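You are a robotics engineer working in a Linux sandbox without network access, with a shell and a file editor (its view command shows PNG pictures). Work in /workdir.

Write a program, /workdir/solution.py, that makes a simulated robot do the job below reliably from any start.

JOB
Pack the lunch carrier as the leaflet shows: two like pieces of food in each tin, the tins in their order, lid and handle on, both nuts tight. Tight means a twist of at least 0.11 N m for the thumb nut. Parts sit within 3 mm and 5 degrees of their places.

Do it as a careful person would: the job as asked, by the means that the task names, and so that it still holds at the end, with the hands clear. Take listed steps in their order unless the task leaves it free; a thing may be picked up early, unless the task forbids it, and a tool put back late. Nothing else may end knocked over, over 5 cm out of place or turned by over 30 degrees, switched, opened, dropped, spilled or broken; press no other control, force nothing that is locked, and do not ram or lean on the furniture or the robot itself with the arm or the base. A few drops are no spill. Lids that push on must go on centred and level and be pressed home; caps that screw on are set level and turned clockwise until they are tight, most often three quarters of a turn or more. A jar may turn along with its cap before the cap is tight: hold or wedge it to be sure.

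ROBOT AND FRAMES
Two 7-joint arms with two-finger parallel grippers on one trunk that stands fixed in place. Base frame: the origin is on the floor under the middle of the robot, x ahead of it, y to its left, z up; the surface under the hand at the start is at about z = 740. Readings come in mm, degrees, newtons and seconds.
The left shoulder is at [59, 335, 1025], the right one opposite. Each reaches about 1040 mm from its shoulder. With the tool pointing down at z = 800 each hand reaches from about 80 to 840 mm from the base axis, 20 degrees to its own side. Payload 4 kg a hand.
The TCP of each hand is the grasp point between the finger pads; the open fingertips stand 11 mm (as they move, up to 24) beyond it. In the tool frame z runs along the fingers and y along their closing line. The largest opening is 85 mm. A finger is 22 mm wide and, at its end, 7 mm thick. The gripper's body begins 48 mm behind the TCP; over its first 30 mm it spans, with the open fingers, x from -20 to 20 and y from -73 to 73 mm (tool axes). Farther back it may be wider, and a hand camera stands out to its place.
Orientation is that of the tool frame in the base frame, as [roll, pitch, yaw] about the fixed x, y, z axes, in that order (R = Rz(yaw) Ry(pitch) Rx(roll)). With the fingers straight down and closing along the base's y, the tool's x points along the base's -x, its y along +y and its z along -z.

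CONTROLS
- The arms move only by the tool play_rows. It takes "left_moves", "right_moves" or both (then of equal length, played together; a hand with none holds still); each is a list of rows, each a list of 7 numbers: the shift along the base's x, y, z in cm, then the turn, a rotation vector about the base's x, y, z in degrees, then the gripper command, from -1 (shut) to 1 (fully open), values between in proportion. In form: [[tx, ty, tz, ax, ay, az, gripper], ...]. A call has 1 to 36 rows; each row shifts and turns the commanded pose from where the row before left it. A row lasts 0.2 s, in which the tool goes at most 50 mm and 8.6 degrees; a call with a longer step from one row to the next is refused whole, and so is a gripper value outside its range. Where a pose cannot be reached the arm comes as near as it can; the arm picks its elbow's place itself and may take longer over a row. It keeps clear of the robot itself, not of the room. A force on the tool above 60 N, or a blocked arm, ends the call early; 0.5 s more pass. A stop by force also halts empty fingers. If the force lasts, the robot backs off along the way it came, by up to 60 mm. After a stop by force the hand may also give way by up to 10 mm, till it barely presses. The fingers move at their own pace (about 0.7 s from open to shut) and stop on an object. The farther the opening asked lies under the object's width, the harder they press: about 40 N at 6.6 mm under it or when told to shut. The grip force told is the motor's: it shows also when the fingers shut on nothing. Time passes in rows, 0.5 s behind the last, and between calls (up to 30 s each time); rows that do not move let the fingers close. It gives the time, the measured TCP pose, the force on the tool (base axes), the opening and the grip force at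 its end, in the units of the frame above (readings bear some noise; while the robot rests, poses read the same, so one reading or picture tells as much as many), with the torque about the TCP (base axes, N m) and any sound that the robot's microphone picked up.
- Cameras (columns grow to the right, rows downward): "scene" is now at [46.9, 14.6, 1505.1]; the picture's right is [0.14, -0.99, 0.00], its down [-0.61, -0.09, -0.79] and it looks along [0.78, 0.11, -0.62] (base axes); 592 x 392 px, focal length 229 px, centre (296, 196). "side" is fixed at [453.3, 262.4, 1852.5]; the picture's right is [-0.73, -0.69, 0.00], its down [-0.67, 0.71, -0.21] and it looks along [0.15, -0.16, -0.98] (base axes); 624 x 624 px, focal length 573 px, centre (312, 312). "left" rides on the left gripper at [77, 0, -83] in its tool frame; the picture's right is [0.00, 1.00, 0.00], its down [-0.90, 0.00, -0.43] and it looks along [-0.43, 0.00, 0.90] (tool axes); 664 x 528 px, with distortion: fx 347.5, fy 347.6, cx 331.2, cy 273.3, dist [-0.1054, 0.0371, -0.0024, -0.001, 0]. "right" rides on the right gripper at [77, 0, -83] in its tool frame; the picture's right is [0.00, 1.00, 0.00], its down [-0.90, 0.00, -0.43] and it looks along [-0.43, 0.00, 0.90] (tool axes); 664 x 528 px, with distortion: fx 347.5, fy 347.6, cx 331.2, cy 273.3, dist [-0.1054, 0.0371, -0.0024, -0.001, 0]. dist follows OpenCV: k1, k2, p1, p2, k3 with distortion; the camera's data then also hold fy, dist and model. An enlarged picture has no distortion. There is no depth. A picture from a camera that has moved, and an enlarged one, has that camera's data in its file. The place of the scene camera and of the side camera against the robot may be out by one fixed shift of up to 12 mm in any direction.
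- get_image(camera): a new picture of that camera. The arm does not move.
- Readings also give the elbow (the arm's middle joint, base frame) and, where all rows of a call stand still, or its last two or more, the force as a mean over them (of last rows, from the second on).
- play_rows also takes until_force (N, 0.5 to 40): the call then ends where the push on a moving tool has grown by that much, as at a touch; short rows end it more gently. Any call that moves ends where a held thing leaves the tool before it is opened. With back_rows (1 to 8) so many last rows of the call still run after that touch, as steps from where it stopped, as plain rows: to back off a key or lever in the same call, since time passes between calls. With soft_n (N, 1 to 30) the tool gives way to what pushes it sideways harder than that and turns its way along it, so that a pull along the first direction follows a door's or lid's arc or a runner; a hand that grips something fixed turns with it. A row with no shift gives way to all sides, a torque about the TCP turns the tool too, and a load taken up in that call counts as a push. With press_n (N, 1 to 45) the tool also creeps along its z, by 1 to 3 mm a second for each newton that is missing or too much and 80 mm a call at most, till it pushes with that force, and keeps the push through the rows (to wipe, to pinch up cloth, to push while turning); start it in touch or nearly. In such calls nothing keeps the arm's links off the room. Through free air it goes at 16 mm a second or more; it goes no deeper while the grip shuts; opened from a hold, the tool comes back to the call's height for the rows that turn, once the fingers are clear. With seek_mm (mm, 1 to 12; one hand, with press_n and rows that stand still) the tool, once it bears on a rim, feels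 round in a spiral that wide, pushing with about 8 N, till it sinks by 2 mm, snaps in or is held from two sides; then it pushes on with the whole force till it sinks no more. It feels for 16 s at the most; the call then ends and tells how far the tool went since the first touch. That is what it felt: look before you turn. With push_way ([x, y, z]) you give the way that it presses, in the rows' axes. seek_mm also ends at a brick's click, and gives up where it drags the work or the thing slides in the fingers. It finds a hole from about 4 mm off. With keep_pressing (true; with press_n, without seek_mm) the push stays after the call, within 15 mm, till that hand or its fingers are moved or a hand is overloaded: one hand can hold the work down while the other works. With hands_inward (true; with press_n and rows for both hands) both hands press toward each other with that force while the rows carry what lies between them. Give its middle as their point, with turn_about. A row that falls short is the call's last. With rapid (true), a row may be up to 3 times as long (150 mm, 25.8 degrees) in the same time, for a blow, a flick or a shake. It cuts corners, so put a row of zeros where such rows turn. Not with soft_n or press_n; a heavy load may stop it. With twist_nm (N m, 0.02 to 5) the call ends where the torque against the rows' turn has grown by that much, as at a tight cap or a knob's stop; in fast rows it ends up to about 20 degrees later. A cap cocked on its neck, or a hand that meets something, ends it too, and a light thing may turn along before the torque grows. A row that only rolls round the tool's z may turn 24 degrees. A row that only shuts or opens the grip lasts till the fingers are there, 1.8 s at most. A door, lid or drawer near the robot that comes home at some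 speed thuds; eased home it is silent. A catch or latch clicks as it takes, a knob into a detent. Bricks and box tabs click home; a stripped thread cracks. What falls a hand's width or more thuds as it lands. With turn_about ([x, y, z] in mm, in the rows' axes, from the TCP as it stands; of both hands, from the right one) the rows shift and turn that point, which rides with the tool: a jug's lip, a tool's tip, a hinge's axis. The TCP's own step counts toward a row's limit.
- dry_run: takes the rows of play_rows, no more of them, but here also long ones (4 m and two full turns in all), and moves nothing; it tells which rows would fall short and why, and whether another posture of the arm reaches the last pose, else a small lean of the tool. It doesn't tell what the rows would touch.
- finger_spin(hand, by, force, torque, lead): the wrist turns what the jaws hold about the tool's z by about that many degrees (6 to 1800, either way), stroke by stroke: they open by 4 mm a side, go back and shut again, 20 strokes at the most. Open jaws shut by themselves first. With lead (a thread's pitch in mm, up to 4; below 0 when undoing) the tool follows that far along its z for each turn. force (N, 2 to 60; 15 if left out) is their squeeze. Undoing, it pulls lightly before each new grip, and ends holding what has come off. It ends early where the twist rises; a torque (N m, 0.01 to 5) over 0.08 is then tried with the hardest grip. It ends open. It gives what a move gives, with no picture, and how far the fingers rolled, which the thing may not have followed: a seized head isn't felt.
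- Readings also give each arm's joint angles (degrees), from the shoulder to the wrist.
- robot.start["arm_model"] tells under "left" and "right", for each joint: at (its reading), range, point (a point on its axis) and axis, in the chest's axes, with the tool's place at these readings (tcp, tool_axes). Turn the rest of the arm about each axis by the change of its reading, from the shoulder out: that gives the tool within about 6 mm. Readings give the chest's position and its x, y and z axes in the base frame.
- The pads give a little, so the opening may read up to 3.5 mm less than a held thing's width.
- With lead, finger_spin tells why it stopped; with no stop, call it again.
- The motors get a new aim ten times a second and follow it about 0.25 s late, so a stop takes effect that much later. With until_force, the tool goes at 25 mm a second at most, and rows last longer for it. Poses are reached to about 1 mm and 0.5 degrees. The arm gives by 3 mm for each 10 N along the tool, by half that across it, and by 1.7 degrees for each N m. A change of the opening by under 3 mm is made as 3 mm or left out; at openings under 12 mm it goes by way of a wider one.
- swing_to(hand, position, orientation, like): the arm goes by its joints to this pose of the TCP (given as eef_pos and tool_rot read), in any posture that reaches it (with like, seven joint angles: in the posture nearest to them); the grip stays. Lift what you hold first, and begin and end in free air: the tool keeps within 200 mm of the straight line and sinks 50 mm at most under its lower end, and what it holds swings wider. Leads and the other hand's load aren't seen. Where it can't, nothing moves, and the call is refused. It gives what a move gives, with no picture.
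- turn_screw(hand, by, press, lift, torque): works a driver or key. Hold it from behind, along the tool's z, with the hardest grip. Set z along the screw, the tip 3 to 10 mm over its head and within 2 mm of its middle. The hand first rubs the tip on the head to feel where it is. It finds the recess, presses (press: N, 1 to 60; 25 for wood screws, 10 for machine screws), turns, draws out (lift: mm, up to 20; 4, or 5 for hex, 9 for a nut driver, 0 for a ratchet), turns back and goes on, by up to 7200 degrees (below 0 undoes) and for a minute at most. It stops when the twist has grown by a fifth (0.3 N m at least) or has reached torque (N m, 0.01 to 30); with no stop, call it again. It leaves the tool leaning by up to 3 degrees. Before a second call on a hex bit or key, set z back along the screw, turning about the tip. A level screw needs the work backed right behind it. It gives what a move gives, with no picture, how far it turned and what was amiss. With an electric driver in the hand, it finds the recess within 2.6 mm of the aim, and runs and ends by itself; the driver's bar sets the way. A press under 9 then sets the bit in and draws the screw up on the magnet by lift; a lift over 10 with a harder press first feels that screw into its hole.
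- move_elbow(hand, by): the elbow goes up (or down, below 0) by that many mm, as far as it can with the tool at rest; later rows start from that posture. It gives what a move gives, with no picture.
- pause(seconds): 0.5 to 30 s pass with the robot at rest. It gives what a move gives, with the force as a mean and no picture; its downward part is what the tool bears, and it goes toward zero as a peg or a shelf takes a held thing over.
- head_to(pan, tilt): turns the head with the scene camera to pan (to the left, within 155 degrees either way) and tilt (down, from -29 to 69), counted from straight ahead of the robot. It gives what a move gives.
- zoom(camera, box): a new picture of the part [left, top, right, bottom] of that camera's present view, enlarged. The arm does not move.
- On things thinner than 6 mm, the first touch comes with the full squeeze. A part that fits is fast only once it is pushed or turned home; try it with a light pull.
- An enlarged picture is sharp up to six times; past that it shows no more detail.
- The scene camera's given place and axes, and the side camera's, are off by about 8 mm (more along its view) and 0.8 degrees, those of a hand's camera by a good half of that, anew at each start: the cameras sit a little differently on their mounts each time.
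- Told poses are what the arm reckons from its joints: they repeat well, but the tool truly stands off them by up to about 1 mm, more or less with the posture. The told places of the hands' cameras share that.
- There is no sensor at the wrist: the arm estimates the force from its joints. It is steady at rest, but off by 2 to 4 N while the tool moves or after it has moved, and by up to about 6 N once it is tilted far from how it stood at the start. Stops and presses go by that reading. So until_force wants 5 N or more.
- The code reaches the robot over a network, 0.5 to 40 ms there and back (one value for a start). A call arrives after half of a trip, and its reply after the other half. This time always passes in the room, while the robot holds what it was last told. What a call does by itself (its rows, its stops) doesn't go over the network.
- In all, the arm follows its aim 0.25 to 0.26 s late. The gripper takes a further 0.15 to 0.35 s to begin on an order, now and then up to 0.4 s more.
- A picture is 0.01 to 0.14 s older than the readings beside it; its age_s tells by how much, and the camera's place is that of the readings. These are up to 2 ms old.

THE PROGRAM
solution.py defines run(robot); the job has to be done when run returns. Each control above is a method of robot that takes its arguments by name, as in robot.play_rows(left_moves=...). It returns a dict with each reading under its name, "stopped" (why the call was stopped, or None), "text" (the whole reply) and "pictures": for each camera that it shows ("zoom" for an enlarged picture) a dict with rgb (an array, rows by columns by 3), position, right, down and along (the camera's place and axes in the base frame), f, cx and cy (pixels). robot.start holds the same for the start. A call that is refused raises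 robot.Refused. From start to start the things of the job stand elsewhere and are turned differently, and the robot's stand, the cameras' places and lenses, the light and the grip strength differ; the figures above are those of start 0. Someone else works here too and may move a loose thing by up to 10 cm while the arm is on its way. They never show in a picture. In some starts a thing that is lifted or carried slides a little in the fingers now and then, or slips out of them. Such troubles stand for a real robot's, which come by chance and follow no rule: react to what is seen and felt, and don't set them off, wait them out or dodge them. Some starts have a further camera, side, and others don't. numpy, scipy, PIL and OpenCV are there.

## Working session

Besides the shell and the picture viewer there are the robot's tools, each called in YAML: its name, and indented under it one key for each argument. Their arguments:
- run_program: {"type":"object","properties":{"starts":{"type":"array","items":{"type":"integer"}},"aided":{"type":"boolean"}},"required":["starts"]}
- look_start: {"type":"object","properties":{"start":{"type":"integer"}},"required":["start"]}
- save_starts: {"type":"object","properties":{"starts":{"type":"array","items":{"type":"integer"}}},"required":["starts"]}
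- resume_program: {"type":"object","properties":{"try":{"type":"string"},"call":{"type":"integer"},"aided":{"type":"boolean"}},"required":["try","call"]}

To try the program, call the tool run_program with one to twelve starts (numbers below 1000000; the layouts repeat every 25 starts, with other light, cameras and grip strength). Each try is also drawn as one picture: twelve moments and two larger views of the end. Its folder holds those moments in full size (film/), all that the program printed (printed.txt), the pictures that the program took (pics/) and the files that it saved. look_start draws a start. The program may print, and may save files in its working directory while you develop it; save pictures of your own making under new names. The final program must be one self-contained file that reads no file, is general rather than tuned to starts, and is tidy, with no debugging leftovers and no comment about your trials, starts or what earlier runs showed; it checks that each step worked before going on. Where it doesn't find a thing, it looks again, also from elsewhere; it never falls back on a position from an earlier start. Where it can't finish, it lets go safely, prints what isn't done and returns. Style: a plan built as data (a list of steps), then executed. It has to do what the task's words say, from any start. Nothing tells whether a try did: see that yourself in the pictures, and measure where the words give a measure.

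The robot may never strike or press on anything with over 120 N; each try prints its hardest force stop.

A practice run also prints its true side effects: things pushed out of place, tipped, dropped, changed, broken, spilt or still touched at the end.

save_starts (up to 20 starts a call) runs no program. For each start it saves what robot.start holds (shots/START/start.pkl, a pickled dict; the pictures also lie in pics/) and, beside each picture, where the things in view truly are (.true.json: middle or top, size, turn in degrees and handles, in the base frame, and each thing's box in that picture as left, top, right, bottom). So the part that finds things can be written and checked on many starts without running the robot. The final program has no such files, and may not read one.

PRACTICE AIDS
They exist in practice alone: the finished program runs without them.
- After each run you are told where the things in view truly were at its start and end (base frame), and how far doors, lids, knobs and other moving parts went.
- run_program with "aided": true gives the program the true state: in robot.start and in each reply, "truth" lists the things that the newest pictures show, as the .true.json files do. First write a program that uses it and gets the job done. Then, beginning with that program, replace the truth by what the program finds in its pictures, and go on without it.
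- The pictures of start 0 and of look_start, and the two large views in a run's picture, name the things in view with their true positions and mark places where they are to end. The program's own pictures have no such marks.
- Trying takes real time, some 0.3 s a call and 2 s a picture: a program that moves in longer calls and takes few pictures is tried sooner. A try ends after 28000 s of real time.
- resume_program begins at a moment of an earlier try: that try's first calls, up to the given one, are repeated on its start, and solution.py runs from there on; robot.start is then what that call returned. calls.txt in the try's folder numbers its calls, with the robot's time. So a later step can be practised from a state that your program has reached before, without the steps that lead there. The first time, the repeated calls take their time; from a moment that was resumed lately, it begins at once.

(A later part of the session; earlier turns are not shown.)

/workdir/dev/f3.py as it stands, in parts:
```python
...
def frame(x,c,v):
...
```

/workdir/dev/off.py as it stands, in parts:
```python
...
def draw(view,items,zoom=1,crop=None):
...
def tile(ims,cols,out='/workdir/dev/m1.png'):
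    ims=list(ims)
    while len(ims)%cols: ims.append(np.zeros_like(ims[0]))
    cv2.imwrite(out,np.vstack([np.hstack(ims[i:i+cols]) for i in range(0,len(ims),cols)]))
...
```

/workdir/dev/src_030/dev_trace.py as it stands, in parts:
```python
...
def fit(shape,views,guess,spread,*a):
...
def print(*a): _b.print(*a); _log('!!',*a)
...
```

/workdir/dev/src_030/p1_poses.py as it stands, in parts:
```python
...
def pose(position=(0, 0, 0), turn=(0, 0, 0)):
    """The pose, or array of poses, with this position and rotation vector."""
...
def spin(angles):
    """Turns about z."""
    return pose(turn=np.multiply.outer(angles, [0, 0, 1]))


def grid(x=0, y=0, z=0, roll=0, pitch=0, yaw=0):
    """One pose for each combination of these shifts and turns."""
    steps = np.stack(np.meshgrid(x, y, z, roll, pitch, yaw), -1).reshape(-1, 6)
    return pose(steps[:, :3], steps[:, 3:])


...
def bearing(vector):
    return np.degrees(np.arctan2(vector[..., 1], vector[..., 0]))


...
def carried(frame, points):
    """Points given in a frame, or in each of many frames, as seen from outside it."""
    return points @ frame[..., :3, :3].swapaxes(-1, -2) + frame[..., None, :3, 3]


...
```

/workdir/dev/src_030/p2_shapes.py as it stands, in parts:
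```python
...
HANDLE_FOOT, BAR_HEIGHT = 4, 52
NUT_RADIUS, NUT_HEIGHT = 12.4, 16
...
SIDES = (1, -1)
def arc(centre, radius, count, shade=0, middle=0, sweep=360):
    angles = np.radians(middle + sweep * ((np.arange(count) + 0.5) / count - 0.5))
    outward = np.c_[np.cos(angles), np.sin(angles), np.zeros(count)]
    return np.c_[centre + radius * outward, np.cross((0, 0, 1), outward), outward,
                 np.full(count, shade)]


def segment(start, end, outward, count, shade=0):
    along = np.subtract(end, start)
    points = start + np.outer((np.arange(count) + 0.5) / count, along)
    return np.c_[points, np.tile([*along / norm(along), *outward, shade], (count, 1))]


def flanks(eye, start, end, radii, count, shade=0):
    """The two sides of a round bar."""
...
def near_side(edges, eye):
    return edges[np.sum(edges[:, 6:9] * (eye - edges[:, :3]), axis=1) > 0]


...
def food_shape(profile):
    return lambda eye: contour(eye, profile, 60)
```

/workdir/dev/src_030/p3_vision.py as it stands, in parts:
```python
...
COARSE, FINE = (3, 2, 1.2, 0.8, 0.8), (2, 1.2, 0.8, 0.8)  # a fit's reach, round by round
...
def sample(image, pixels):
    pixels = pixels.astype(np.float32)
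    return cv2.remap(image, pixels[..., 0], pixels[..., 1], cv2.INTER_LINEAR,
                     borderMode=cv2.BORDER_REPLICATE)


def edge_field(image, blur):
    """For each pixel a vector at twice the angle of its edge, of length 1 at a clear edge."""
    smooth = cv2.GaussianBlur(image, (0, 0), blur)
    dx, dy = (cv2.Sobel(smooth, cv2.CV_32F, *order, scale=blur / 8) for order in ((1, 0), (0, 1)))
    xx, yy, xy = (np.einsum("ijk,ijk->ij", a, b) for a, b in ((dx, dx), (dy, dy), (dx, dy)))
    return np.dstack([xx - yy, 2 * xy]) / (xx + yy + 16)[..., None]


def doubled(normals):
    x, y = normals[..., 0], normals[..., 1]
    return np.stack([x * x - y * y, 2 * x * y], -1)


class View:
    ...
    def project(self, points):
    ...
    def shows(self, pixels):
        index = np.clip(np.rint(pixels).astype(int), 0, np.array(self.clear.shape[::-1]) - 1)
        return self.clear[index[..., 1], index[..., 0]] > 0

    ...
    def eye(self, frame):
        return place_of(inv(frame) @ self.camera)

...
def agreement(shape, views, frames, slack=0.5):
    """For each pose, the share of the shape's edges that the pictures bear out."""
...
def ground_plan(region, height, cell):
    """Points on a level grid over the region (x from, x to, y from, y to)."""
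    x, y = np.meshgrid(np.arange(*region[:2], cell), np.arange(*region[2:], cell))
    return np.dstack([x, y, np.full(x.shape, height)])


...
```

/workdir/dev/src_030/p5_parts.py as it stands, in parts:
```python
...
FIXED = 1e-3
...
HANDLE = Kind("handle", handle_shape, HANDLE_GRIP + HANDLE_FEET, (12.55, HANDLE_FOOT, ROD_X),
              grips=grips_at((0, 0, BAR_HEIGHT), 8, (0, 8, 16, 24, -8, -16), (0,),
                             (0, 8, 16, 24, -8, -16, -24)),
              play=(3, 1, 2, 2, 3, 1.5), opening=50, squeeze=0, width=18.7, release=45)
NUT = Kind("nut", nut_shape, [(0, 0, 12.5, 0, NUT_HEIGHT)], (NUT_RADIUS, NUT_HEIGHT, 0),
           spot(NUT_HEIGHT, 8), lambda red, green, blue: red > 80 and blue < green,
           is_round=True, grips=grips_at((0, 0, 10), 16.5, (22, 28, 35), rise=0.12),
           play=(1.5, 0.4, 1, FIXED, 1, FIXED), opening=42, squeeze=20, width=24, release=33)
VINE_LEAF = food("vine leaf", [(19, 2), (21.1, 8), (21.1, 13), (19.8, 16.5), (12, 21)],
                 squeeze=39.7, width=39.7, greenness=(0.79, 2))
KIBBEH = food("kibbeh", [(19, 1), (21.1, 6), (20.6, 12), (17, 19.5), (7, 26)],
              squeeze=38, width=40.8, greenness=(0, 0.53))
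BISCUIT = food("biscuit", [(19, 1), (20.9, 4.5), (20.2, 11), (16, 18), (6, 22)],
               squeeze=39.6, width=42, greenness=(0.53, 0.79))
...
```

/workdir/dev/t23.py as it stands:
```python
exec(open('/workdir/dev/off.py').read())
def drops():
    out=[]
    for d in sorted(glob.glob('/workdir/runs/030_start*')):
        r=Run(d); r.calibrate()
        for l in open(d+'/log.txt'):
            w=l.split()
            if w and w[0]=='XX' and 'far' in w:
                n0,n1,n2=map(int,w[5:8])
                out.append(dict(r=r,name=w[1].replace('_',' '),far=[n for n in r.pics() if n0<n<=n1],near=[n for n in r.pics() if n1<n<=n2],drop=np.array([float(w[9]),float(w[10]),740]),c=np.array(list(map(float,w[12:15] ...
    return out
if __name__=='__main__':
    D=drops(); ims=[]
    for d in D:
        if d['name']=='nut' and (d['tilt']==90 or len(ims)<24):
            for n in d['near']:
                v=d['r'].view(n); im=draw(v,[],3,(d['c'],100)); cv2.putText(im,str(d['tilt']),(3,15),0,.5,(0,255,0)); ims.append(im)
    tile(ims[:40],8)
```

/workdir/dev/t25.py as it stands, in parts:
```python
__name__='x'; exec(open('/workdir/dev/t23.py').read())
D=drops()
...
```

```bash
cd /workdir/dev; export OMP_NUM_THREADS=1; cat > t26.py <<'E'
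__name__='x'; exec(open('/workdir/dev/t23.py').read())
def posed(shape, frame):
    def edges_from(eye):
        edges, turn = shape(carried(inv(frame), eye[None])[0]), frame[:3, :3].T
        return np.c_[carried(frame, edges[:, :3]), edges[:, 3:6] @ turn, edges[:, 6:9] @ turn, edges[:, 9]]
    return edges_from
def drum(eye, radius, bottom, top, count):
    lower, upper = (arc((0, 0, z), radius, count) for z in (bottom, top))
    sideways = norm(eye[:2]) / norm(eye)
    return np.vstack([lower if eye[2] < bottom else near_side(lower, eye), upper if eye[2] > top else near_side(upper, eye),
                      flanks(eye, (0, 0, bottom), (0, 0, top), (radius, radius), int((top - bottom) * 0.7 * sideways))])
def nut_body(eye):
    if abs(eye[2]) > 0.6 * norm(eye):
        rim, hole = (16, 16) if eye[2] > 0 else (4, 0)
        return np.vstack([arc((0, 0, rim), NUT_RADIUS, 48), arc((0, 0, hole), 3.25, 24, 1)])
    return np.vstack([drum(eye, NUT_RADIUS, 4, 16, 36), near_side(arc((0,0,0),7.5,24),eye), flanks(eye,(0,0,0),(0,0,4),(7.5,7.5),3)])
def handle_side(eye):
    near = np.sign(eye[1]); edges = []
    for side, edge in product(SIDES, SIDES):
        x, z = side * (35.35 + 1.2 * edge), 2 + 2 * edge
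        edges += [segment((x, 10.7 * near, 6), (x, 10.7 * near, 60), (side * edge, 0, 0), 14),
                  segment((38 * side, 14.85 * near, z), (65 * side, 14.85 * near, z), (0, 0, edge), 8),
                  segment((70 * side, 12 * near, z), (82 * side, 12 * near, z), (0, 0, edge), 3)]
    edges += [flanks(eye, (0, 0, BAR_HEIGHT), (24 * side, 0, BAR_HEIGHT), (9.35, 7.95), 8) for side in SIDES]
    return np.vstack(edges)
PROF={'vine leaf':[(19, 2), (21.1, 8), (21.1, 13), (19.8, 16.5), (12, 21)],'kibbeh':[(19, 1), (21.1, 6), (20.6, 12), (17, 19.5), (7, 26)],'biscuit':[(19, 1), (20.9, 4.5), (20.2, 11), (16, 18), (6, 22)]}
FALL={'nut':(nut_body,(0,90,180),[(7.5,0),(11.7,4),(11.7,16)],10,(10.5,12),5),
 'handle':(handle_side,(94,),[(14.85,0),(10.7,62)],52,(8.8,10),27),
 **{k:(food_shape(p),(0,30,75,105,168,180),[(18,0)]+p,9,(19,14),5) for k,p in PROF.items()}}
def rest_of(profile,waist,tilt):
    r,z=np.transpose(profile); a=np.radians(tilt)
    return pose((0,0,np.max(r*np.sin(a)-(z-waist)*np.cos(a))),(tilt,0,0))@pose((0,0,-waist))
def blobs(views, region, height, radius, count, cell=1.5, breadth=3):
    points = ground_plan(np.add(region, np.multiply(radius, (-1, 1, -1, 1))), height, cell)
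    evidence = seen = 0
    for view in views:
        pixels = view.project(points)
        shown = view.shows(pixels)
        evidence = evidence + edge_field(sample(view.image, pixels), 0.8) * shown[..., None]
        seen = seen + shown
    evidence = np.float32(evidence / np.maximum(seen, 1)[..., None])
    half = int((radius+2*breadth) / cell) + 1
    spokes = np.dstack(np.meshgrid(*[cell * np.arange(-half, half + 1)] * 2))
    distance = norm(spokes, axis=2, keepdims=True) + 1e-9
    template = np.exp(-((distance - radius) / breadth) ** 2) * doubled(spokes / distance)
    votes = sum(cv2.filter2D(evidence[..., k], -1, np.float32(template[..., k]), borderType=cv2.BORDER_CONSTANT) for k in (0, 1))
    peaks = (votes >= cv2.dilate(votes, np.ones((15, 15), np.uint8))) & (votes > 0)
    return points[peaks][np.argsort(-votes[peaks])[:count]]
def lies(name,views,middle):
    shape,tilts,profile,waist,ring,lee=FALL[name]; out=[]
    for tilt in tilts:
        rest=rest_of(profile,waist,tilt); sh=posed(shape,rest)
        shifts=grid(np.arange(-lee,lee+.1,2.5 if lee<10 else 3),np.arange(-5,5.1,2.5))
        best=(-9,)
        for yaw in (range(0,360,15 if lee<10 else 5) if tilt%180 else (0,)):
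            fr=pose(middle)@spin(yaw)@shifts; m=agreement(sh,views,fr,1.2)
            if m.max()>best[0]: best=(m.max(),fr[np.argmax(m)])
        f,q=fit(sh,views,best[1],(4,4,FIXED,FIXED,FIXED,10 if tilt%180 else FIXED))
        out.append((q,tilt,f@rest))
    return out
KIND={'nut':NUT,'handle':HANDLE,'vine leaf':VINE_LEAF,'kibbeh':KIBBEH,'biscuit':BISCUIT}
if len(sys.argv)>1 and sys.argv[1]=='near':
  for d in drops():
    if d['name'] not in FALL: continue
    views=[d['r'].view(n) for n in d[sys.argv[2]]]
    floor=744 if d['foot']==744 or (d['name']=='kibbeh' and d['foot']==739) else 740
    t=time.time(); c=d['c']
    ring=FALL[d['name']][4]; w=40 if d['name']=='handle' else 10
    b=blobs(views,(c[0]-w,c[0]+w,c[1]-w,c[1]+w),floor+ring[1],ring[0],1)[0]
    out=lies(d['name'],views,np.r_[b[:2],floor]); q,tilt,f=max(out,key=lambda o:o[0])
    cc=carried(f,np.array([[0,0,KIND[d['name']].height/2]]))[0]
    print(d['r'].start,d['name'],int(d['tilt']),'->',tilt,'' if abs(tilt-d['tilt'])<15 else 'WRONG',(b-c)[:2].round(),(cc-c).round(1),[round(float(o[0]),2) for o in out],round(time.time()-t,1))
E
python3 t26.py near near | sort -k2,2 -s
```

```text
0 biscuit 0 -> 0  [-0.  1.] [-0.7  0.9 -0. ] [0.87, 0.62, 0.35, 0.45, 0.59, 0.6] 0.4
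0 biscuit 75 -> 75  [4. 7.] [-0.8  2.5 -0.1] [0.61, 0.8, 0.91, 0.87, 0.77, 0.72] 0.3
12 biscuit 0 -> 0  [-0.  1.] [0.7 0.2 0. ] [0.84, 0.61, 0.44, 0.5, 0.58, 0.59] 0.4
12 biscuit 180 -> 168  [2. 2.] [1.8 1.9 1. ] [0.73, 0.92, 0.73, 0.75, 0.96, 0.94] 0.4
19 biscuit 0 -> 0  [-0.  1.] [-0.3  0.4 -0. ] [0.86, 0.61, 0.47, 0.43, 0.59, 0.56] 0.4
19 biscuit 74 -> 75  [ 6. -0.] [ 1.7 -0.2 -1.1] [0.31, 0.55, 0.77, 0.62, 0.51, 0.43] 0.4
23 biscuit 0 -> 0  [-0. -0.] [ 0.3 -0.7  0. ] [0.87, 0.64, 0.44, 0.44, 0.63, 0.64] 0.4
23 biscuit 180 -> 168  [-0. -0.] [-0.2 -0.7  1. ] [0.53, 0.88, 0.63, 0.67, 0.95, 0.95] 0.4
3 biscuit 0 -> 0  [-0. -0.] [ 0.4 -0.6  0. ] [0.86, 0.61, 0.38, 0.42, 0.58, 0.58] 0.4
3 biscuit 180 -> 180  [ 1. -0.] [ 0.7 -0.3  0. ] [0.59, 0.9, 0.63, 0.62, 0.94, 0.96] 0.3
7 biscuit 0 -> 0  [ 1. -0.] [ 0.6 -0.4  0. ] [0.84, 0.59, 0.37, 0.39, 0.57, 0.53] 0.4
7 biscuit 77 -> 75  [6. 1.] [ 0.3  0.1 -0.1] [0.33, 0.52, 0.75, 0.58, 0.51, 0.38] 0.4
0 handle 94 -> 94  [-34.  -7.] [-0.3  1.4 -0.2] [0.9] 0.7
0 kibbeh 0 -> 0  [-0.  1.] [ 0.  1. -0.] [0.97, 0.58, 0.38, 0.42, 0.49, 0.51] 0.3
0 kibbeh 0 -> 0  [-2.  2.] [-1.2  1.8 -0. ] [0.88, 0.61, 0.51, 0.51, 0.6, 0.6] 0.3
12 kibbeh 29 -> 30  [-2. -0.] [-0.3  0.6 -0.7] [0.65, 0.91, 0.62, 0.6, 0.86, 0.89] 0.4
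12 kibbeh 180 -> 168  [-4. -0.] [0.7 1.1 1.2] [0.39, 0.64, 0.6, 0.6, 0.78, 0.75] 0.4
19 kibbeh 168 -> 180  [-2. -0.] [-1.5 -0.2 -1. ] [0.65, 0.94, 0.74, 0.76, 0.95, 0.95] 0.4
19 kibbeh 168 -> 168  [-2. -2.] [-0.7  0.1  0.2] [0.47, 0.69, 0.56, 0.6, 0.77, 0.76] 0.4
23 kibbeh 0 -> 0  [-0. -0.] [ 0.1  0.2 -0. ] [0.97, 0.6, 0.41, 0.47, 0.53, 0.55] 0.4
23 kibbeh 168 -> 168  [ 1. -4.] [1.6 0.2 0.2] [0.43, 0.61, 0.61, 0.58, 0.76, 0.73] 0.4
3 kibbeh 0 -> 0  [-0. -0.] [-0.3  0.3 -0. ] [0.98, 0.82, 0.55, 0.6, 0.74, 0.72] 0.4
3 kibbeh 0 -> 0  [-0.  1.] [-0.3  0.3  0. ] [0.81, 0.67, 0.52, 0.53, 0.61, 0.6] 0.4
7 kibbeh 0 -> 0  [ 1. -0.] [0.7 0.  0. ] [0.94, 0.58, 0.47, 0.46, 0.51, 0.51] 0.4
7 kibbeh 168 -> 168  [-4.  1.] [0.6 1.6 0.2] [0.35, 0.58, 0.57, 0.55, 0.64, 0.62] 0.4
0 nut 0 -> 0  [-1. -1.] [-0.1 -1.  -0. ] [0.97, 0.25, 0.96] 0.2
0 nut 0 -> 0  [-1. -1.] [ 0.1 -0.6  0. ] [0.96, 0.28, 0.94] 0.2
0 nut 180 -> 180  [0. 0.] [-0.3 -0.   0. ] [0.95, 0.27, 0.96] 0.2
0 nut 0 -> 0  [ 0. -1.] [ 0.5 -0.2  0. ] [0.97, 0.28, 0.95] 0.2
12 nut 90 -> 180 WRONG [0. 2.] [ 3.2  1.8 -4. ] [0.47, 0.47, 0.48] 0.2
12 nut 180 -> 180  [ 0. -1.] [ 0.7 -0.   0. ] [0.95, 0.29, 0.96] 0.2
19 nut 180 -> 180  [-1.  0.] [-0.4  0.7  0. ] [0.95, 0.3, 0.96] 0.2
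19 nut 180 -> 180  [-1.  0.] [-0.7  0.7  0. ] [0.95, 0.29, 0.96] 0.2
23 nut 90 -> 90  [2. 0.] [ 0.6  0.4 -0.3] [0.37, 0.44, 0.43] 0.2
23 nut 180 -> 180  [-1.  0.] [0.3 0.8 0. ] [0.93, 0.28, 0.94] 0.2
3 nut 180 -> 180  [0. 0.] [-0.   0.2  0. ] [0.95, 0.28, 0.96] 0.2
3 nut 180 -> 180  [-1.  0.] [-0.4  0.3  0. ] [0.96, 0.3, 0.96] 0.2
7 nut 90 -> 90  [2. 0.] [ 0.3  0.1 -0.3] [0.36, 0.39, 0.37] 0.2
7 nut 180 -> 180  [0. 0.] [0.9 0.1 0. ] [0.94, 0.28, 0.95] 0.2
0 vine leaf 0 -> 180 WRONG [-0.  1.] [-0.7  0.7 -0.5] [0.91, 0.69, 0.44, 0.41, 0.9, 0.91] 0.3
0 vine leaf 0 -> 180 WRONG [1. 2.] [-0.8  0.9 -0.5] [0.7, 0.61, 0.52, 0.49, 0.68, 0.71] 0.3
12 vine leaf 0 -> 168 WRONG [1. 1.] [0.5 0.2 1.8] [0.91, 0.68, 0.47, 0.37, 0.92, 0.91] 0.4
12 vine leaf 0 -> 168 WRONG [1. 2.] [0.8 1.3 1.8] [0.81, 0.75, 0.44, 0.46, 0.82, 0.81] 0.3
19 vine leaf 0 -> 0  [-0.  2.] [-0.3  0.6 -0.5] [0.93, 0.85, 0.55, 0.53, 0.93, 0.93] 0.4
19 vine leaf 0 -> 180 WRONG [-0.  1.] [ 0.2  0.5 -0.5] [0.69, 0.5, 0.41, 0.4, 0.66, 0.69] 0.4
23 vine leaf 0 -> 180 WRONG [-0.  1.] [-0.2  0.4 -0.5] [0.95, 0.89, 0.57, 0.59, 0.95, 0.95] 0.4
23 vine leaf 0 -> 168 WRONG [1. 2.] [ 0.7 -0.3  1.8] [0.73, 0.55, 0.41, 0.37, 0.74, 0.72] 0.4
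3 vine leaf 0 -> 168 WRONG [-0.  1.] [ 0.1 -0.6  1.8] [0.88, 0.67, 0.44, 0.39, 0.9, 0.88] 0.4
3 vine leaf 180 -> 168  [-0.  1.] [ 0.  -0.5  1.8] [0.72, 0.75, 0.46, 0.42, 0.76, 0.72] 0.3
7 vine leaf 0 -> 168 WRONG [1. 1.] [0.3 0.  1.8] [0.91, 0.83, 0.51, 0.42, 0.91, 0.91] 0.3
7 vine leaf 0 -> 168 WRONG [ 2. -0.] [0.2 0.2 1.8] [0.7, 0.61, 0.42, 0.45, 0.73, 0.73] 0.3
```

```bash
cd /workdir/dev; export OMP_NUM_THREADS=1; cat > t27.py <<'E'
exec(open('/workdir/dev/t26.py').read())
ims=[]
for d in drops():
    if d['name']=='nut' and d['tilt']==90:
        views=[d['r'].view(n) for n in d['near']]
        q,t,f=lies('nut',views,np.r_[d['c'][:2],740])[1]
        for v in views: ims.append(draw(v,[(nut_body,f)],6,(d['c'],170)))
tile(ims,4)
E
python3 t27.py
```

```text
(no output)
```

View /workdir/dev/m1.png

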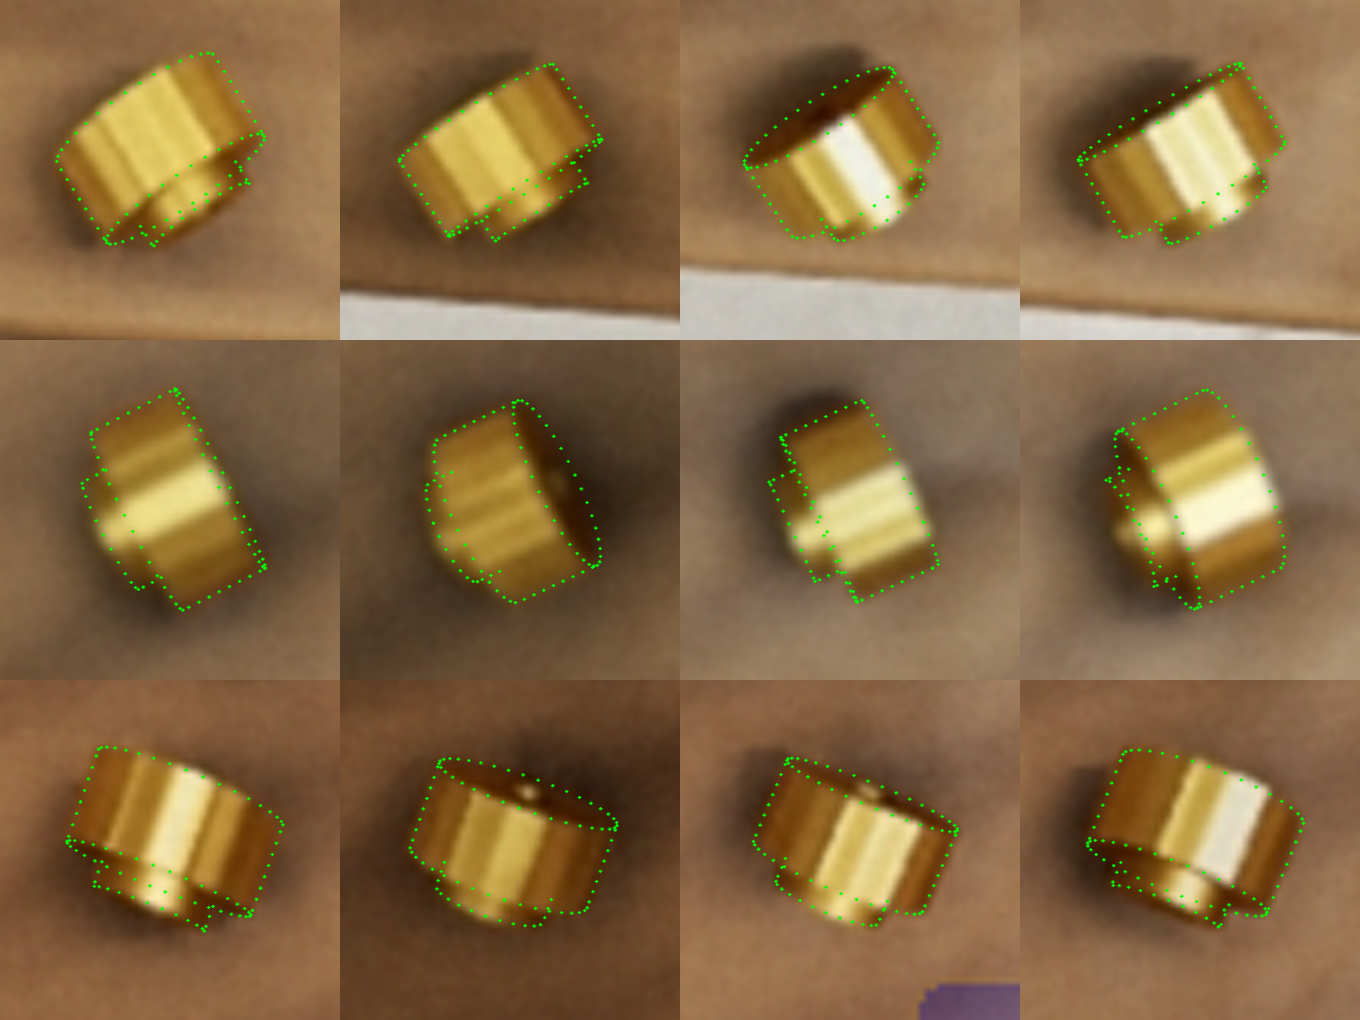

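```bash
cd /workdir/dev; export OMP_NUM_THREADS=1; python3 - <<'E'
s=open('t26.py').read()
a=s.index('def drum'); b=s.index('def handle_side')
s=s[:a]+'''def nut_body(eye):
    if abs(eye[2]) > 0.7 * norm(eye):
        rim, hole = (16, 16) if eye[2] > 0 else (4, 0)
        return np.vstack([arc((0, 0, rim), NUT_RADIUS, 48), arc((0, 0, hole), 3.25, 24, 1)])
    facing = bearing(eye)
    top = facing + 180 * (eye[2] > 16)
    return np.vstack([arc((0, 0, 16), NUT_RADIUS, 16, 0, top, 120), arc((0, 0, 0), 7.5, 9, 0, facing + 180 * (eye[2] < 0), 110),
                      flanks(eye, (0, 0, 5), (0, 0, 15), (NUT_RADIUS, NUT_RADIUS), 8)])
'''+s[b:]
s=s.replace("out.append((q,tilt,f@rest))","out.append((q,tilt,f@rest,fit(sh,views,f,(4,4,4,FIXED,FIXED,FIXED),FINE)[0][2,3]-f[2,3]))")
s=s.replace("q,tilt,f=max(","q,tilt,f,_=max(").replace("round(time.time()-t,1))","[round(float(o[3]),1) for o in out])")
s=s.replace("if d['name'] not in FALL: continue","if d['name'] not in sys.argv[3:]: continue")
open('t26.py','w').write(s)
E
python3 t26.py near near nut; python3 t26.py near far nut
```

```text
0 nut 0 -> 0  [-1. -1.] [-0.1 -1.  -0. ] [0.97, 0.53, 0.96] [-0.0, 1.3, 2.9]
0 nut 0 -> 0  [-1. -1.] [ 0.1 -0.6  0. ] [0.96, 0.57, 0.94] [0.3, 2.6, 3.4]
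0 nut 180 -> 180  [0. 0.] [-0.3 -0.   0. ] [0.95, 0.58, 0.96] [-2.7, -0.1, 0.6]
0 nut 0 -> 0  [ 0. -1.] [ 0.5 -0.2  0. ] [0.97, 0.54, 0.95] [0.4, 2.2, 3.5]
12 nut 90 -> 90  [0. 2.] [ 1.   0.3 -0.3] [0.47, 0.74, 0.48] [-1.0, 0.2, 2.6]
12 nut 180 -> 180  [ 0. -1.] [ 0.7 -0.   0. ] [0.95, 0.61, 0.96] [-2.2, -0.0, 0.9]
19 nut 180 -> 180  [-1.  0.] [-0.4  0.7  0. ] [0.95, 0.61, 0.96] [-2.9, -0.4, 0.2]
19 nut 180 -> 180  [-1.  0.] [-0.7  0.7  0. ] [0.95, 0.61, 0.96] [-3.0, -0.4, 0.1]
23 nut 90 -> 90  [2. 0.] [ 0.6  0.4 -0.3] [0.37, 0.7, 0.43] [-2.3, 0.5, 1.2]
23 nut 180 -> 180  [-1.  0.] [0.3 0.8 0. ] [0.93, 0.63, 0.94] [-2.8, -0.3, -0.0]
3 nut 180 -> 180  [0. 0.] [-0.   0.2  0. ] [0.95, 0.6, 0.96] [-2.6, -0.3, 0.8]
3 nut 180 -> 180  [-1.  0.] [-0.4  0.3  0. ] [0.96, 0.57, 0.96] [-2.1, 0.9, 1.2]
7 nut 90 -> 90  [2. 0.] [ 0.3  0.1 -0.3] [0.36, 0.7, 0.37] [-1.8, 0.7, 1.6]
7 nut 180 -> 180  [0. 0.] [0.9 0.1 0. ] [0.94, 0.63, 0.95] [-2.2, 0.3, 0.7]
0 nut 0 -> 0  [-1. -2.] [-0.  -0.7  0. ] [0.97, 0.71, 0.95] [0.3, 1.3, 3.5]
0 nut 0 -> 0  [ 0. -1.] [ 0.1 -0.5  0. ] [0.96, 0.71, 0.94] [0.5, 1.7, 3.7]
0 nut 180 -> 180  [0. 0.] [-0.2 -0.  -0. ] [0.96, 0.61, 0.97] [-3.0, -0.2, -0.3]
0 nut 0 -> 0  [ 0. -1.] [ 0.5 -0.1 -0. ] [0.96, 0.56, 0.96] [-0.1, 2.1, 2.9]
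12 nut 90 -> 90  [4. 2.] [ 1.5  0.4 -0.3] [0.45, 0.78, 0.48] [-3.3, -0.3, -2.1]
12 nut 180 -> 180  [0. 0.] [ 0.9 -0.1 -0. ] [0.9, 0.82, 0.94] [-3.1, -1.7, -0.2]
19 nut 180 -> 180  [-1.  0.] [-1.   0.7  0. ] [0.96, 0.6, 0.96] [-2.4, 0.1, 0.1]
19 nut 180 -> 180  [-1.  0.] [-0.9  0.6 -0. ] [0.94, 0.63, 0.95] [-2.9, 0.2, -0.4]
23 nut 90 -> 90  [ 2. -1.] [ 0.8  0.3 -0.3] [0.45, 0.64, 0.45] [-2.0, 0.4, 0.9]
23 nut 180 -> 180  [-1.  0.] [ 0.4  0.8 -0. ] [0.93, 0.59, 0.94] [-2.8, -0.6, -0.1]
3 nut 180 -> 180  [-1. -1.] [-0.1  0.1  0. ] [0.95, 0.69, 0.95] [-2.4, 0.9, 0.4]
3 nut 180 -> 180  [-1.  0.] [-0.6  0.3  0. ] [0.97, 0.62, 0.97] [-1.9, -0.5, 0.8]
7 nut 90 -> 90  [0. 0.] [ 0.3 -0.2 -0.3] [0.37, 0.62, 0.4] [0.8, 0.5, -1.4]
7 nut 180 -> 180  [0. 0.] [ 0.9 -0.1  0. ] [0.92, 0.66, 0.93] [-2.5, -0.2, 0.2]
```

```bash
cd /workdir/dev; export OMP_NUM_THREADS=1; python3 t26.py near near kibbeh biscuit 'vine leaf' | sort -k2,2 -s | cut -c1-150; cat > t28.py <<'E'
exec(open('/workdir/dev/t26.py').read())
ims=[]
for d in drops():
    if d['name']=='vine leaf':
        for n in d['near'][::2]: im=draw(d['r'].view(n),[],4,(d['c'],130)); cv2.putText(im,str(d['tilt']),(3,15),0,.5,(0,255,0)); ims.append(im)
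tile(ims,6)
E
python3 t28.py
```

```text
0 biscuit 0 -> 0  [-0.  1.] [-0.7  0.9 -0. ] [0.87, 0.62, 0.35, 0.45, 0.59, 0.6] [-0.7, -3.8, -1.1, -1.1, -4.8, -2.2]
0 biscuit 75 -> 75  [4. 7.] [-0.8  2.5 -0.1] [0.61, 0.8, 0.91, 0.87, 0.77, 0.72] [1.6, 2.9, 1.7, 1.7, 2.1, 2.6]
12 biscuit 0 -> 0  [-0.  1.] [0.7 0.2 0. ] [0.84, 0.61, 0.44, 0.5, 0.58, 0.59] [-0.0, -2.2, -1.6, 0.8, -2.2, -1.0]
12 biscuit 180 -> 168  [2. 2.] [1.8 1.9 1. ] [0.73, 0.92, 0.73, 0.75, 0.96, 0.94] [0.5, 2.7, -1.2, -2.4, 3.0, 2.2]
19 biscuit 0 -> 0  [-0.  1.] [-0.3  0.4 -0. ] [0.86, 0.61, 0.47, 0.43, 0.59, 0.56] [-0.1, -2.6, -0.3, 1.2, -4.4, -4.6]
19 biscuit 74 -> 75  [ 6. -0.] [ 1.7 -0.2 -1.1] [0.31, 0.55, 0.77, 0.62, 0.51, 0.43] [2.8, -0.8, 1.7, 0.4, 1.5, -0.8]
23 biscuit 0 -> 0  [-0. -0.] [ 0.3 -0.7  0. ] [0.87, 0.64, 0.44, 0.44, 0.63, 0.64] [0.1, -2.4, -2.1, -2.6, -3.7, -4.4]
23 biscuit 180 -> 168  [-0. -0.] [-0.2 -0.7  1. ] [0.53, 0.88, 0.63, 0.67, 0.95, 0.95] [2.9, 3.8, -1.5, -0.3, 2.0, 2.3]
3 biscuit 0 -> 0  [-0. -0.] [ 0.4 -0.6  0. ] [0.86, 0.61, 0.38, 0.42, 0.58, 0.58] [0.1, -1.8, -0.7, -2.5, -1.6, -2.5]
3 biscuit 180 -> 180  [ 1. -0.] [ 0.7 -0.3  0. ] [0.59, 0.9, 0.63, 0.62, 0.94, 0.96] [4.5, 3.9, -1.4, 0.0, 1.8, 1.9]
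7 biscuit 0 -> 0  [ 1. -0.] [ 0.6 -0.4  0. ] [0.84, 0.59, 0.37, 0.39, 0.57, 0.53] [0.7, -4.0, 0.1, -0.3, -5.7, -2.5]
7 biscuit 77 -> 75  [6. 1.] [ 0.3  0.1 -0.1] [0.33, 0.52, 0.75, 0.58, 0.51, 0.38] [-0.6, 0.4, 1.8, 1.9, 1.6, 1.0]
0 kibbeh 0 -> 0  [-0.  1.] [ 0.  1. -0.] [0.97, 0.58, 0.38, 0.42, 0.49, 0.51] [-0.7, -1.0, -2.7, -2.1, -4.2, -1.3]
0 kibbeh 0 -> 0  [-2.  2.] [-1.2  1.8 -0. ] [0.88, 0.61, 0.51, 0.51, 0.6, 0.6] [-1.1, -1.0, -1.8, -2.1, -4.0, -4.8]
12 kibbeh 29 -> 30  [-2. -0.] [-0.3  0.6 -0.7] [0.65, 0.91, 0.62, 0.6, 0.86, 0.89] [1.4, 0.4, -4.0, -1.5, -2.2, -1.4]
12 kibbeh 180 -> 168  [-4. -0.] [0.7 1.1 1.2] [0.39, 0.64, 0.6, 0.6, 0.78, 0.75] [4.6, 2.4, -1.4, -2.4, 1.4, 2.5]
19 kibbeh 168 -> 180  [-2. -0.] [-1.5 -0.2 -1. ] [0.65, 0.94, 0.74, 0.76, 0.95, 0.95] [10.9, 3.4, -0.2, -2.5, 0.3, 0.9]
19 kibbeh 168 -> 168  [-2. -2.] [-0.7  0.1  0.2] [0.47, 0.69, 0.56, 0.6, 0.77, 0.76] [9.8, 1.0, -0.9, -1.8, 1.0, 1.3]
23 kibbeh 0 -> 0  [-0. -0.] [ 0.1  0.2 -0. ] [0.97, 0.6, 0.41, 0.47, 0.53, 0.55] [-0.0, -0.7, -2.4, 0.3, 0.2, -3.0]
23 kibbeh 168 -> 168  [ 1. -4.] [1.6 0.2 0.2] [0.43, 0.61, 0.61, 0.58, 0.76, 0.73] [2.7, 3.7, -1.2, -2.2, 1.0, 2.0]
3 kibbeh 0 -> 0  [-0. -0.] [-0.3  0.3 -0. ] [0.98, 0.82, 0.55, 0.6, 0.74, 0.72] [-0.3, -7.6, -0.4, -2.1, -10.5, -10.2]
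3 kibbeh 0 -> 0  [-0.  1.] [-0.3  0.3  0. ] [0.81, 0.67, 0.52, 0.53, 0.61, 0.6] [0.2, -1.8, -1.2, -0.6, -3.0, -2.8]
7 kibbeh 0 -> 0  [ 1. -0.] [0.7 0.  0. ] [0.94, 0.58, 0.47, 0.46, 0.51, 0.51] [0.7, -2.3, 0.1, 0.0, -0.7, -2.1]
7 kibbeh 168 -> 168  [-4.  1.] [0.6 1.6 0.2] [0.35, 0.58, 0.57, 0.55, 0.64, 0.62] [2.3, 2.7, 0.8, 0.5, 1.4, 2.8]
0 vine leaf 0 -> 180 WRONG [-0.  1.] [-0.7  0.7 -0.5] [0.91, 0.69, 0.44, 0.41, 0.9, 0.91] [1.0, -5.6, -2.1, -3.8, -1.8, 0.9]
0 vine leaf 0 -> 180 WRONG [1. 2.] [-0.8  0.9 -0.5] [0.7, 0.61, 0.52, 0.49, 0.68, 0.71] [-1.4, -4.6, -2.0, -1.2, -4.2, -1.4]
12 vine leaf 0 -> 168 WRONG [1. 1.] [0.5 0.2 1.8] [0.91, 0.68, 0.47, 0.37, 0.92, 0.91] [0.9, -6.5, -1.3, 2.0, -2.0, 1.0]
12 vine leaf 0 -> 168 WRONG [1. 2.] [0.8 1.3 1.8] [0.81, 0.75, 0.44, 0.46, 0.82, 0.81] [0.5, -5.4, 1.8, -7.3, -1.6, 0.4]
19 vine leaf 0 -> 0  [-0.  2.] [-0.3  0.6 -0.5] [0.93, 0.85, 0.55, 0.53, 0.93, 0.93] [-0.0, -6.4, -0.7, 1.0, -2.2, -0.0]
19 vine leaf 0 -> 180 WRONG [-0.  1.] [ 0.2  0.5 -0.5] [0.69, 0.5, 0.41, 0.4, 0.66, 0.69] [0.6, -5.5, -0.1, 0.4, -1.6, 0.5]
23 vine leaf 0 -> 180 WRONG [-0.  1.] [-0.2  0.4 -0.5] [0.95, 0.89, 0.57, 0.59, 0.95, 0.95] [0.3, -6.2, -7.7, -8.7, -1.8, 0.3]
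23 vine leaf 0 -> 168 WRONG [1. 2.] [ 0.7 -0.3  1.8] [0.73, 0.55, 0.41, 0.37, 0.74, 0.72] [1.1, -1.7, 0.6, -1.5, -1.6, 1.1]
3 vine leaf 0 -> 168 WRONG [-0.  1.] [ 0.1 -0.6  1.8] [0.88, 0.67, 0.44, 0.39, 0.9, 0.88] [1.5, -2.8, -2.3, -0.3, -1.5, 1.5]
3 vine leaf 180 -> 168  [-0.  1.] [ 0.  -0.5  1.8] [0.72, 0.75, 0.46, 0.42, 0.76, 0.72] [1.4, -2.9, -0.0, 1.5, -0.1, 1.4]
7 vine leaf 0 -> 168 WRONG [1. 1.] [0.3 0.  1.8] [0.91, 0.83, 0.51, 0.42, 0.91, 0.91] [0.9, -5.0, -4.1, 0.1, -1.3, 0.9]
7 vine leaf 0 -> 168 WRONG [ 2. -0.] [0.2 0.2 1.8] [0.7, 0.61, 0.42, 0.45, 0.73, 0.73] [2.3, -0.3, -1.2, -0.4, -0.2, 1.8]
```

View /workdir/dev/m1.png

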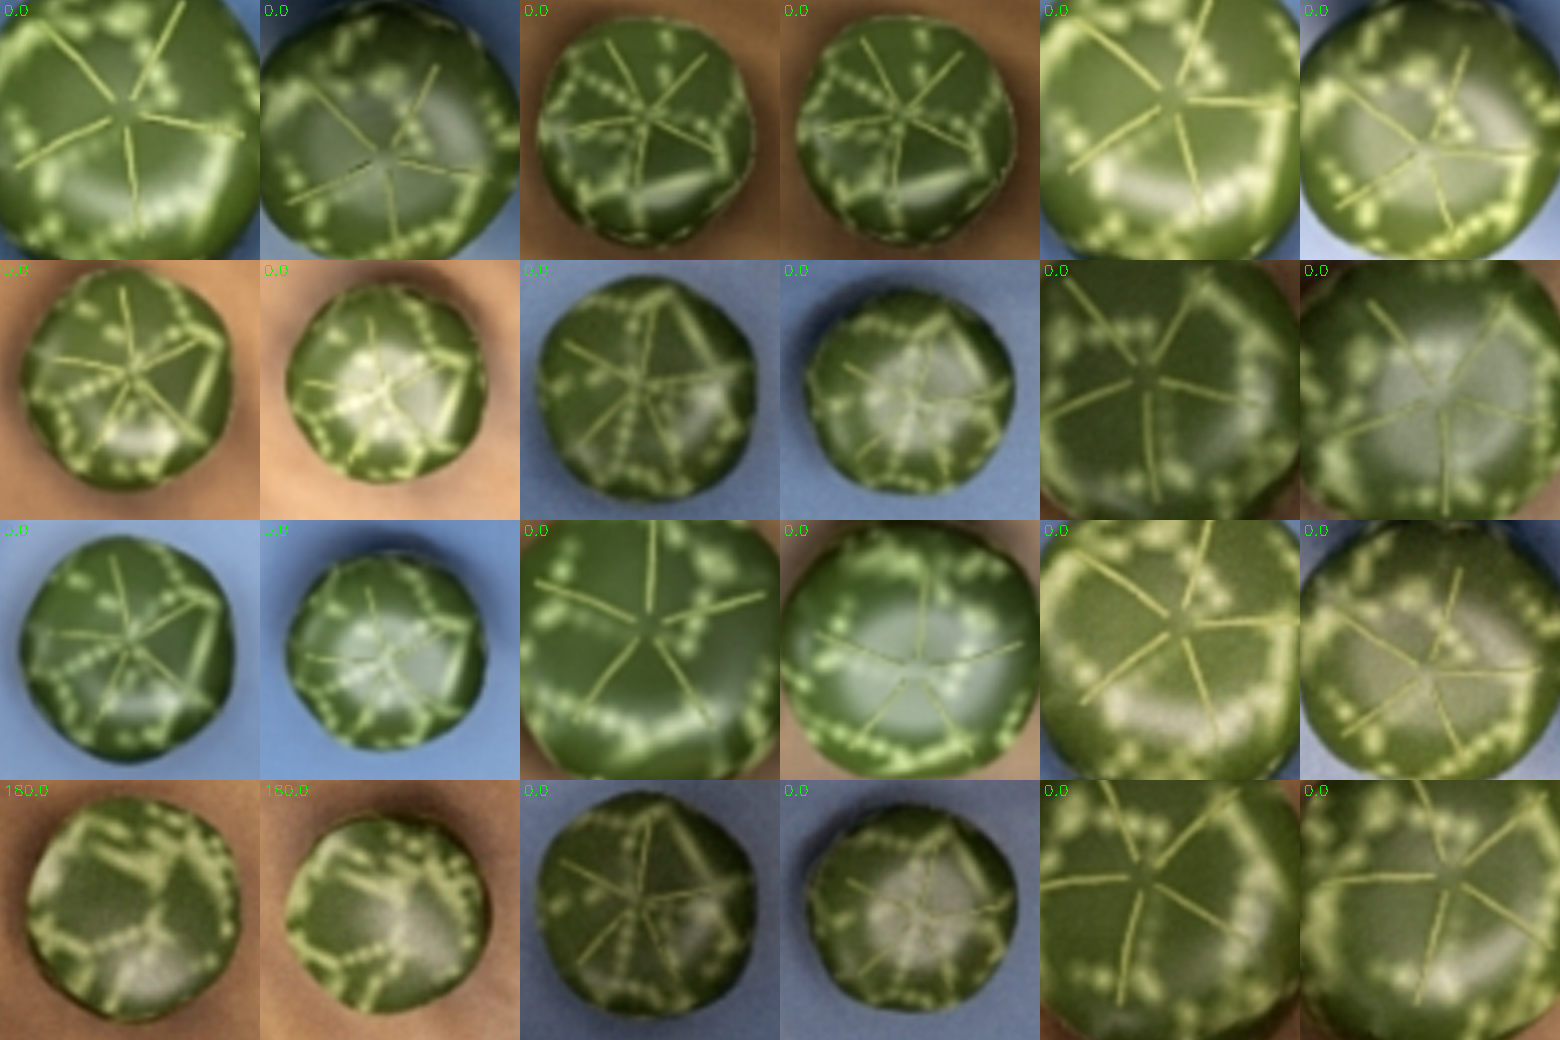

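```bash
cd /workdir/dev; export OMP_NUM_THREADS=1; cat > t29.py <<'E'
exec(open('/workdir/dev/t26.py').read())
def veins(_eye):
    return np.vstack([segment(3*ray+(0,0,21.8)+0.8*s*np.cross(ray,(0,0,1)),13*ray+(0,0,21.3)+0.8*s*np.cross(ray,(0,0,1)),s*np.cross(ray,(0,0,1)),6) for ray in arc((0,0,0),1,5)[:,:3] for s in SIDES])
D=drops()
for d in D:
    if d['name']=='vine leaf':
      o=[]
      for k in('near','far'):
        views=[d['r'].view(n) for n in d[k]]
        f=pose((*d['c'][:2],d['foot'])); fr=f@grid(np.arange(-2,2.1,1),np.arange(-2,2.1,1),yaw=np.arange(0,72,3))
        a=agreement(veins,views,fr,0.3); o+=[round(float(a.max()),2),round(float(np.median(a)),2)]
      print(d['r'].start,d['tilt'],o)
for name,profs in {'kibbeh':[[(r,0),(21.1,6),(20.6,12),(17,19.5),(7,26),(2,27)] for r in(17.5,18.5,19.5)],'biscuit':[[(r,0),(20.9,4.5),(20.2,11),(16,18),(6,22)] for r in (18.5,19.5,20.2)]}.items():
  for p in profs:
    FALL[name]=(food_shape(p),(0,30,75,105,168,180),p,9,(19,14),5); print(name,p[0])
    for d in D:
        if d['name']==name and d['tilt']>0:
            views=[d['r'].view(n) for n in d['near']]
            floor=744 if d['foot']==744 or (d['name']=='kibbeh' and d['foot']==739) else 740
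            out=lies(name,views,np.r_[d['c'][:2],floor]); print('  ',d['tilt'],[round(float(o[0]),2) for o in out],[round(float(o[3]),1) for o in out])
E
python3 t29.py
```

```text
0 0.0 [0.17, -0.13, -0.1, -0.28]
0 0.0 [0.37, 0.14, 0.33, 0.11]
12 0.0 [0.19, -0.15, -0.12, -0.27]
12 0.0 [0.13, -0.11, 0.05, -0.14]
19 0.0 [0.12, -0.05, 0.05, -0.1]
19 0.0 [0.23, -0.07, 0.06, -0.14]
23 0.0 [0.06, -0.12, -0.04, -0.18]
23 0.0 [0.17, -0.11, -0.03, -0.18]
3 0.0 [0.15, -0.13, -0.1, -0.25]
3 180.0 [0.26, -0.0, 0.16, -0.04]
7 0.0 [0.1, -0.05, 0.06, -0.1]
7 0.0 [0.34, -0.04, 0.11, -0.1]
kibbeh (17.5, 0)
   29.0 [0.65, 0.9, 0.53, 0.58, 0.87, 0.87] [1.5, 0.6, -2.5, 0.5, -1.8, -2.4]
   180.0 [0.42, 0.63, 0.64, 0.58, 0.75, 0.78] [-1.9, 0.9, -1.3, -0.8, 0.8, 1.5]
   168.0 [0.64, 0.92, 0.72, 0.72, 0.95, 0.95] [10.9, 3.7, -1.1, -3.4, 0.4, -0.1]
   168.0 [0.46, 0.7, 0.58, 0.58, 0.77, 0.77] [5.7, 4.1, -1.3, -2.5, 1.1, 0.4]
   168.0 [0.4, 0.59, 0.58, 0.57, 0.74, 0.76] [-1.0, 4.5, -1.2, -0.1, 1.6, 1.0]
   168.0 [0.35, 0.52, 0.5, 0.51, 0.64, 0.67] [1.5, 3.2, 0.1, -0.4, 2.4, 1.8]
kibbeh (18.5, 0)
   29.0 [0.65, 0.9, 0.6, 0.6, 0.86, 0.87] [1.5, 0.2, -1.3, -0.3, -2.2, -2.4]
   180.0 [0.42, 0.66, 0.63, 0.58, 0.78, 0.78] [-1.9, 1.5, -1.3, -0.2, 1.0, 1.5]
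   168.0 [0.64, 0.94, 0.76, 0.77, 0.95, 0.95] [10.9, 3.1, -0.4, -0.8, 0.4, -0.1]
   168.0 [0.46, 0.72, 0.58, 0.62, 0.77, 0.77] [5.7, 3.4, -1.0, -2.3, 1.0, 0.4]
   168.0 [0.4, 0.6, 0.62, 0.56, 0.76, 0.76] [-1.0, 3.2, -0.9, -1.2, 0.8, 1.0]
   168.0 [0.35, 0.54, 0.59, 0.55, 0.67, 0.67] [1.5, 2.5, 0.4, 0.7, 1.6, 1.8]
kibbeh (19.5, 0)
   29.0 [0.66, 0.89, 0.6, 0.64, 0.81, 0.82] [1.5, -0.2, -3.7, -3.6, -3.5, -3.3]
   180.0 [0.43, 0.67, 0.62, 0.64, 0.81, 0.81] [-0.3, 3.5, -1.2, -0.8, 0.2, 0.4]
   168.0 [0.65, 0.94, 0.77, 0.78, 0.95, 0.95] [10.8, 2.7, -0.9, -0.7, -0.2, -0.2]
   168.0 [0.46, 0.73, 0.59, 0.62, 0.77, 0.77] [6.3, 2.8, -1.1, -1.2, 0.0, 0.1]
   168.0 [0.42, 0.67, 0.59, 0.63, 0.76, 0.76] [4.0, 2.9, -1.2, -1.2, 0.3, 0.6]
   168.0 [0.34, 0.54, 0.58, 0.54, 0.69, 0.69] [-0.5, 4.0, 0.9, -0.4, 1.5, 1.7]
biscuit (18.5, 0)
   75.0 [0.45, 0.78, 0.92, 0.87, 0.77, 0.56] [2.3, 0.6, 1.7, 1.4, 2.1, 3.2]
   180.0 [0.73, 0.91, 0.77, 0.74, 0.96, 0.94] [0.5, 3.0, -0.7, -2.6, 2.9, 2.2]
   74.0 [0.31, 0.52, 0.76, 0.67, 0.5, 0.44] [0.1, -0.5, 1.9, 1.5, 1.5, -0.2]
   180.0 [0.54, 0.9, 0.66, 0.68, 0.95, 0.95] [2.4, 3.8, -0.8, -0.6, 2.1, 2.3]
   180.0 [0.59, 0.89, 0.63, 0.63, 0.95, 0.96] [4.7, 3.5, -0.9, -1.0, 2.1, 1.9]
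   77.0 [0.29, 0.49, 0.76, 0.61, 0.47, 0.39] [1.9, 0.7, 1.8, 0.3, 1.6, 1.0]
biscuit (19.5, 0)
   75.0 [0.39, 0.66, 0.93, 0.85, 0.72, 0.58] [-1.0, 2.3, 0.6, 0.4, 1.8, 1.2]
   180.0 [0.73, 0.94, 0.8, 0.8, 0.96, 0.94] [0.6, 4.1, -1.3, -1.8, 1.4, 1.8]
   74.0 [0.31, 0.46, 0.79, 0.61, 0.49, 0.44] [-0.1, -0.2, 1.3, 1.0, 0.8, -1.4]
   180.0 [0.54, 0.94, 0.66, 0.7, 0.95, 0.95] [2.4, 3.6, -1.0, -0.6, 1.4, 2.3]
   180.0 [0.59, 0.92, 0.66, 0.67, 0.95, 0.96] [4.7, 3.9, -1.0, -0.9, 1.4, 1.9]
   77.0 [0.29, 0.45, 0.77, 0.62, 0.46, 0.38] [1.9, -0.8, 1.9, 0.2, 2.5, 1.1]
biscuit (20.2, 0)
   75.0 [0.37, 0.67, 0.92, 0.71, 0.71, 0.59] [-0.8, 2.4, -0.6, 0.8, 2.5, 1.8]
   180.0 [0.72, 0.95, 0.8, 0.81, 0.95, 0.91] [-0.3, 3.1, -2.7, -2.6, 0.1, 0.5]
   74.0 [0.31, 0.46, 0.84, 0.6, 0.5, 0.44] [0.5, -0.2, 0.4, 0.1, 0.4, 0.3]
   180.0 [0.54, 0.94, 0.7, 0.71, 0.96, 0.96] [2.2, 3.0, -2.4, -2.2, 0.2, 0.6]
   180.0 [0.59, 0.94, 0.67, 0.69, 0.96, 0.96] [4.7, 3.0, -2.8, -2.0, 0.0, 0.6]
   77.0 [0.28, 0.41, 0.82, 0.6, 0.46, 0.43] [2.0, 0.5, 0.5, 0.6, 2.9, 2.1]
```

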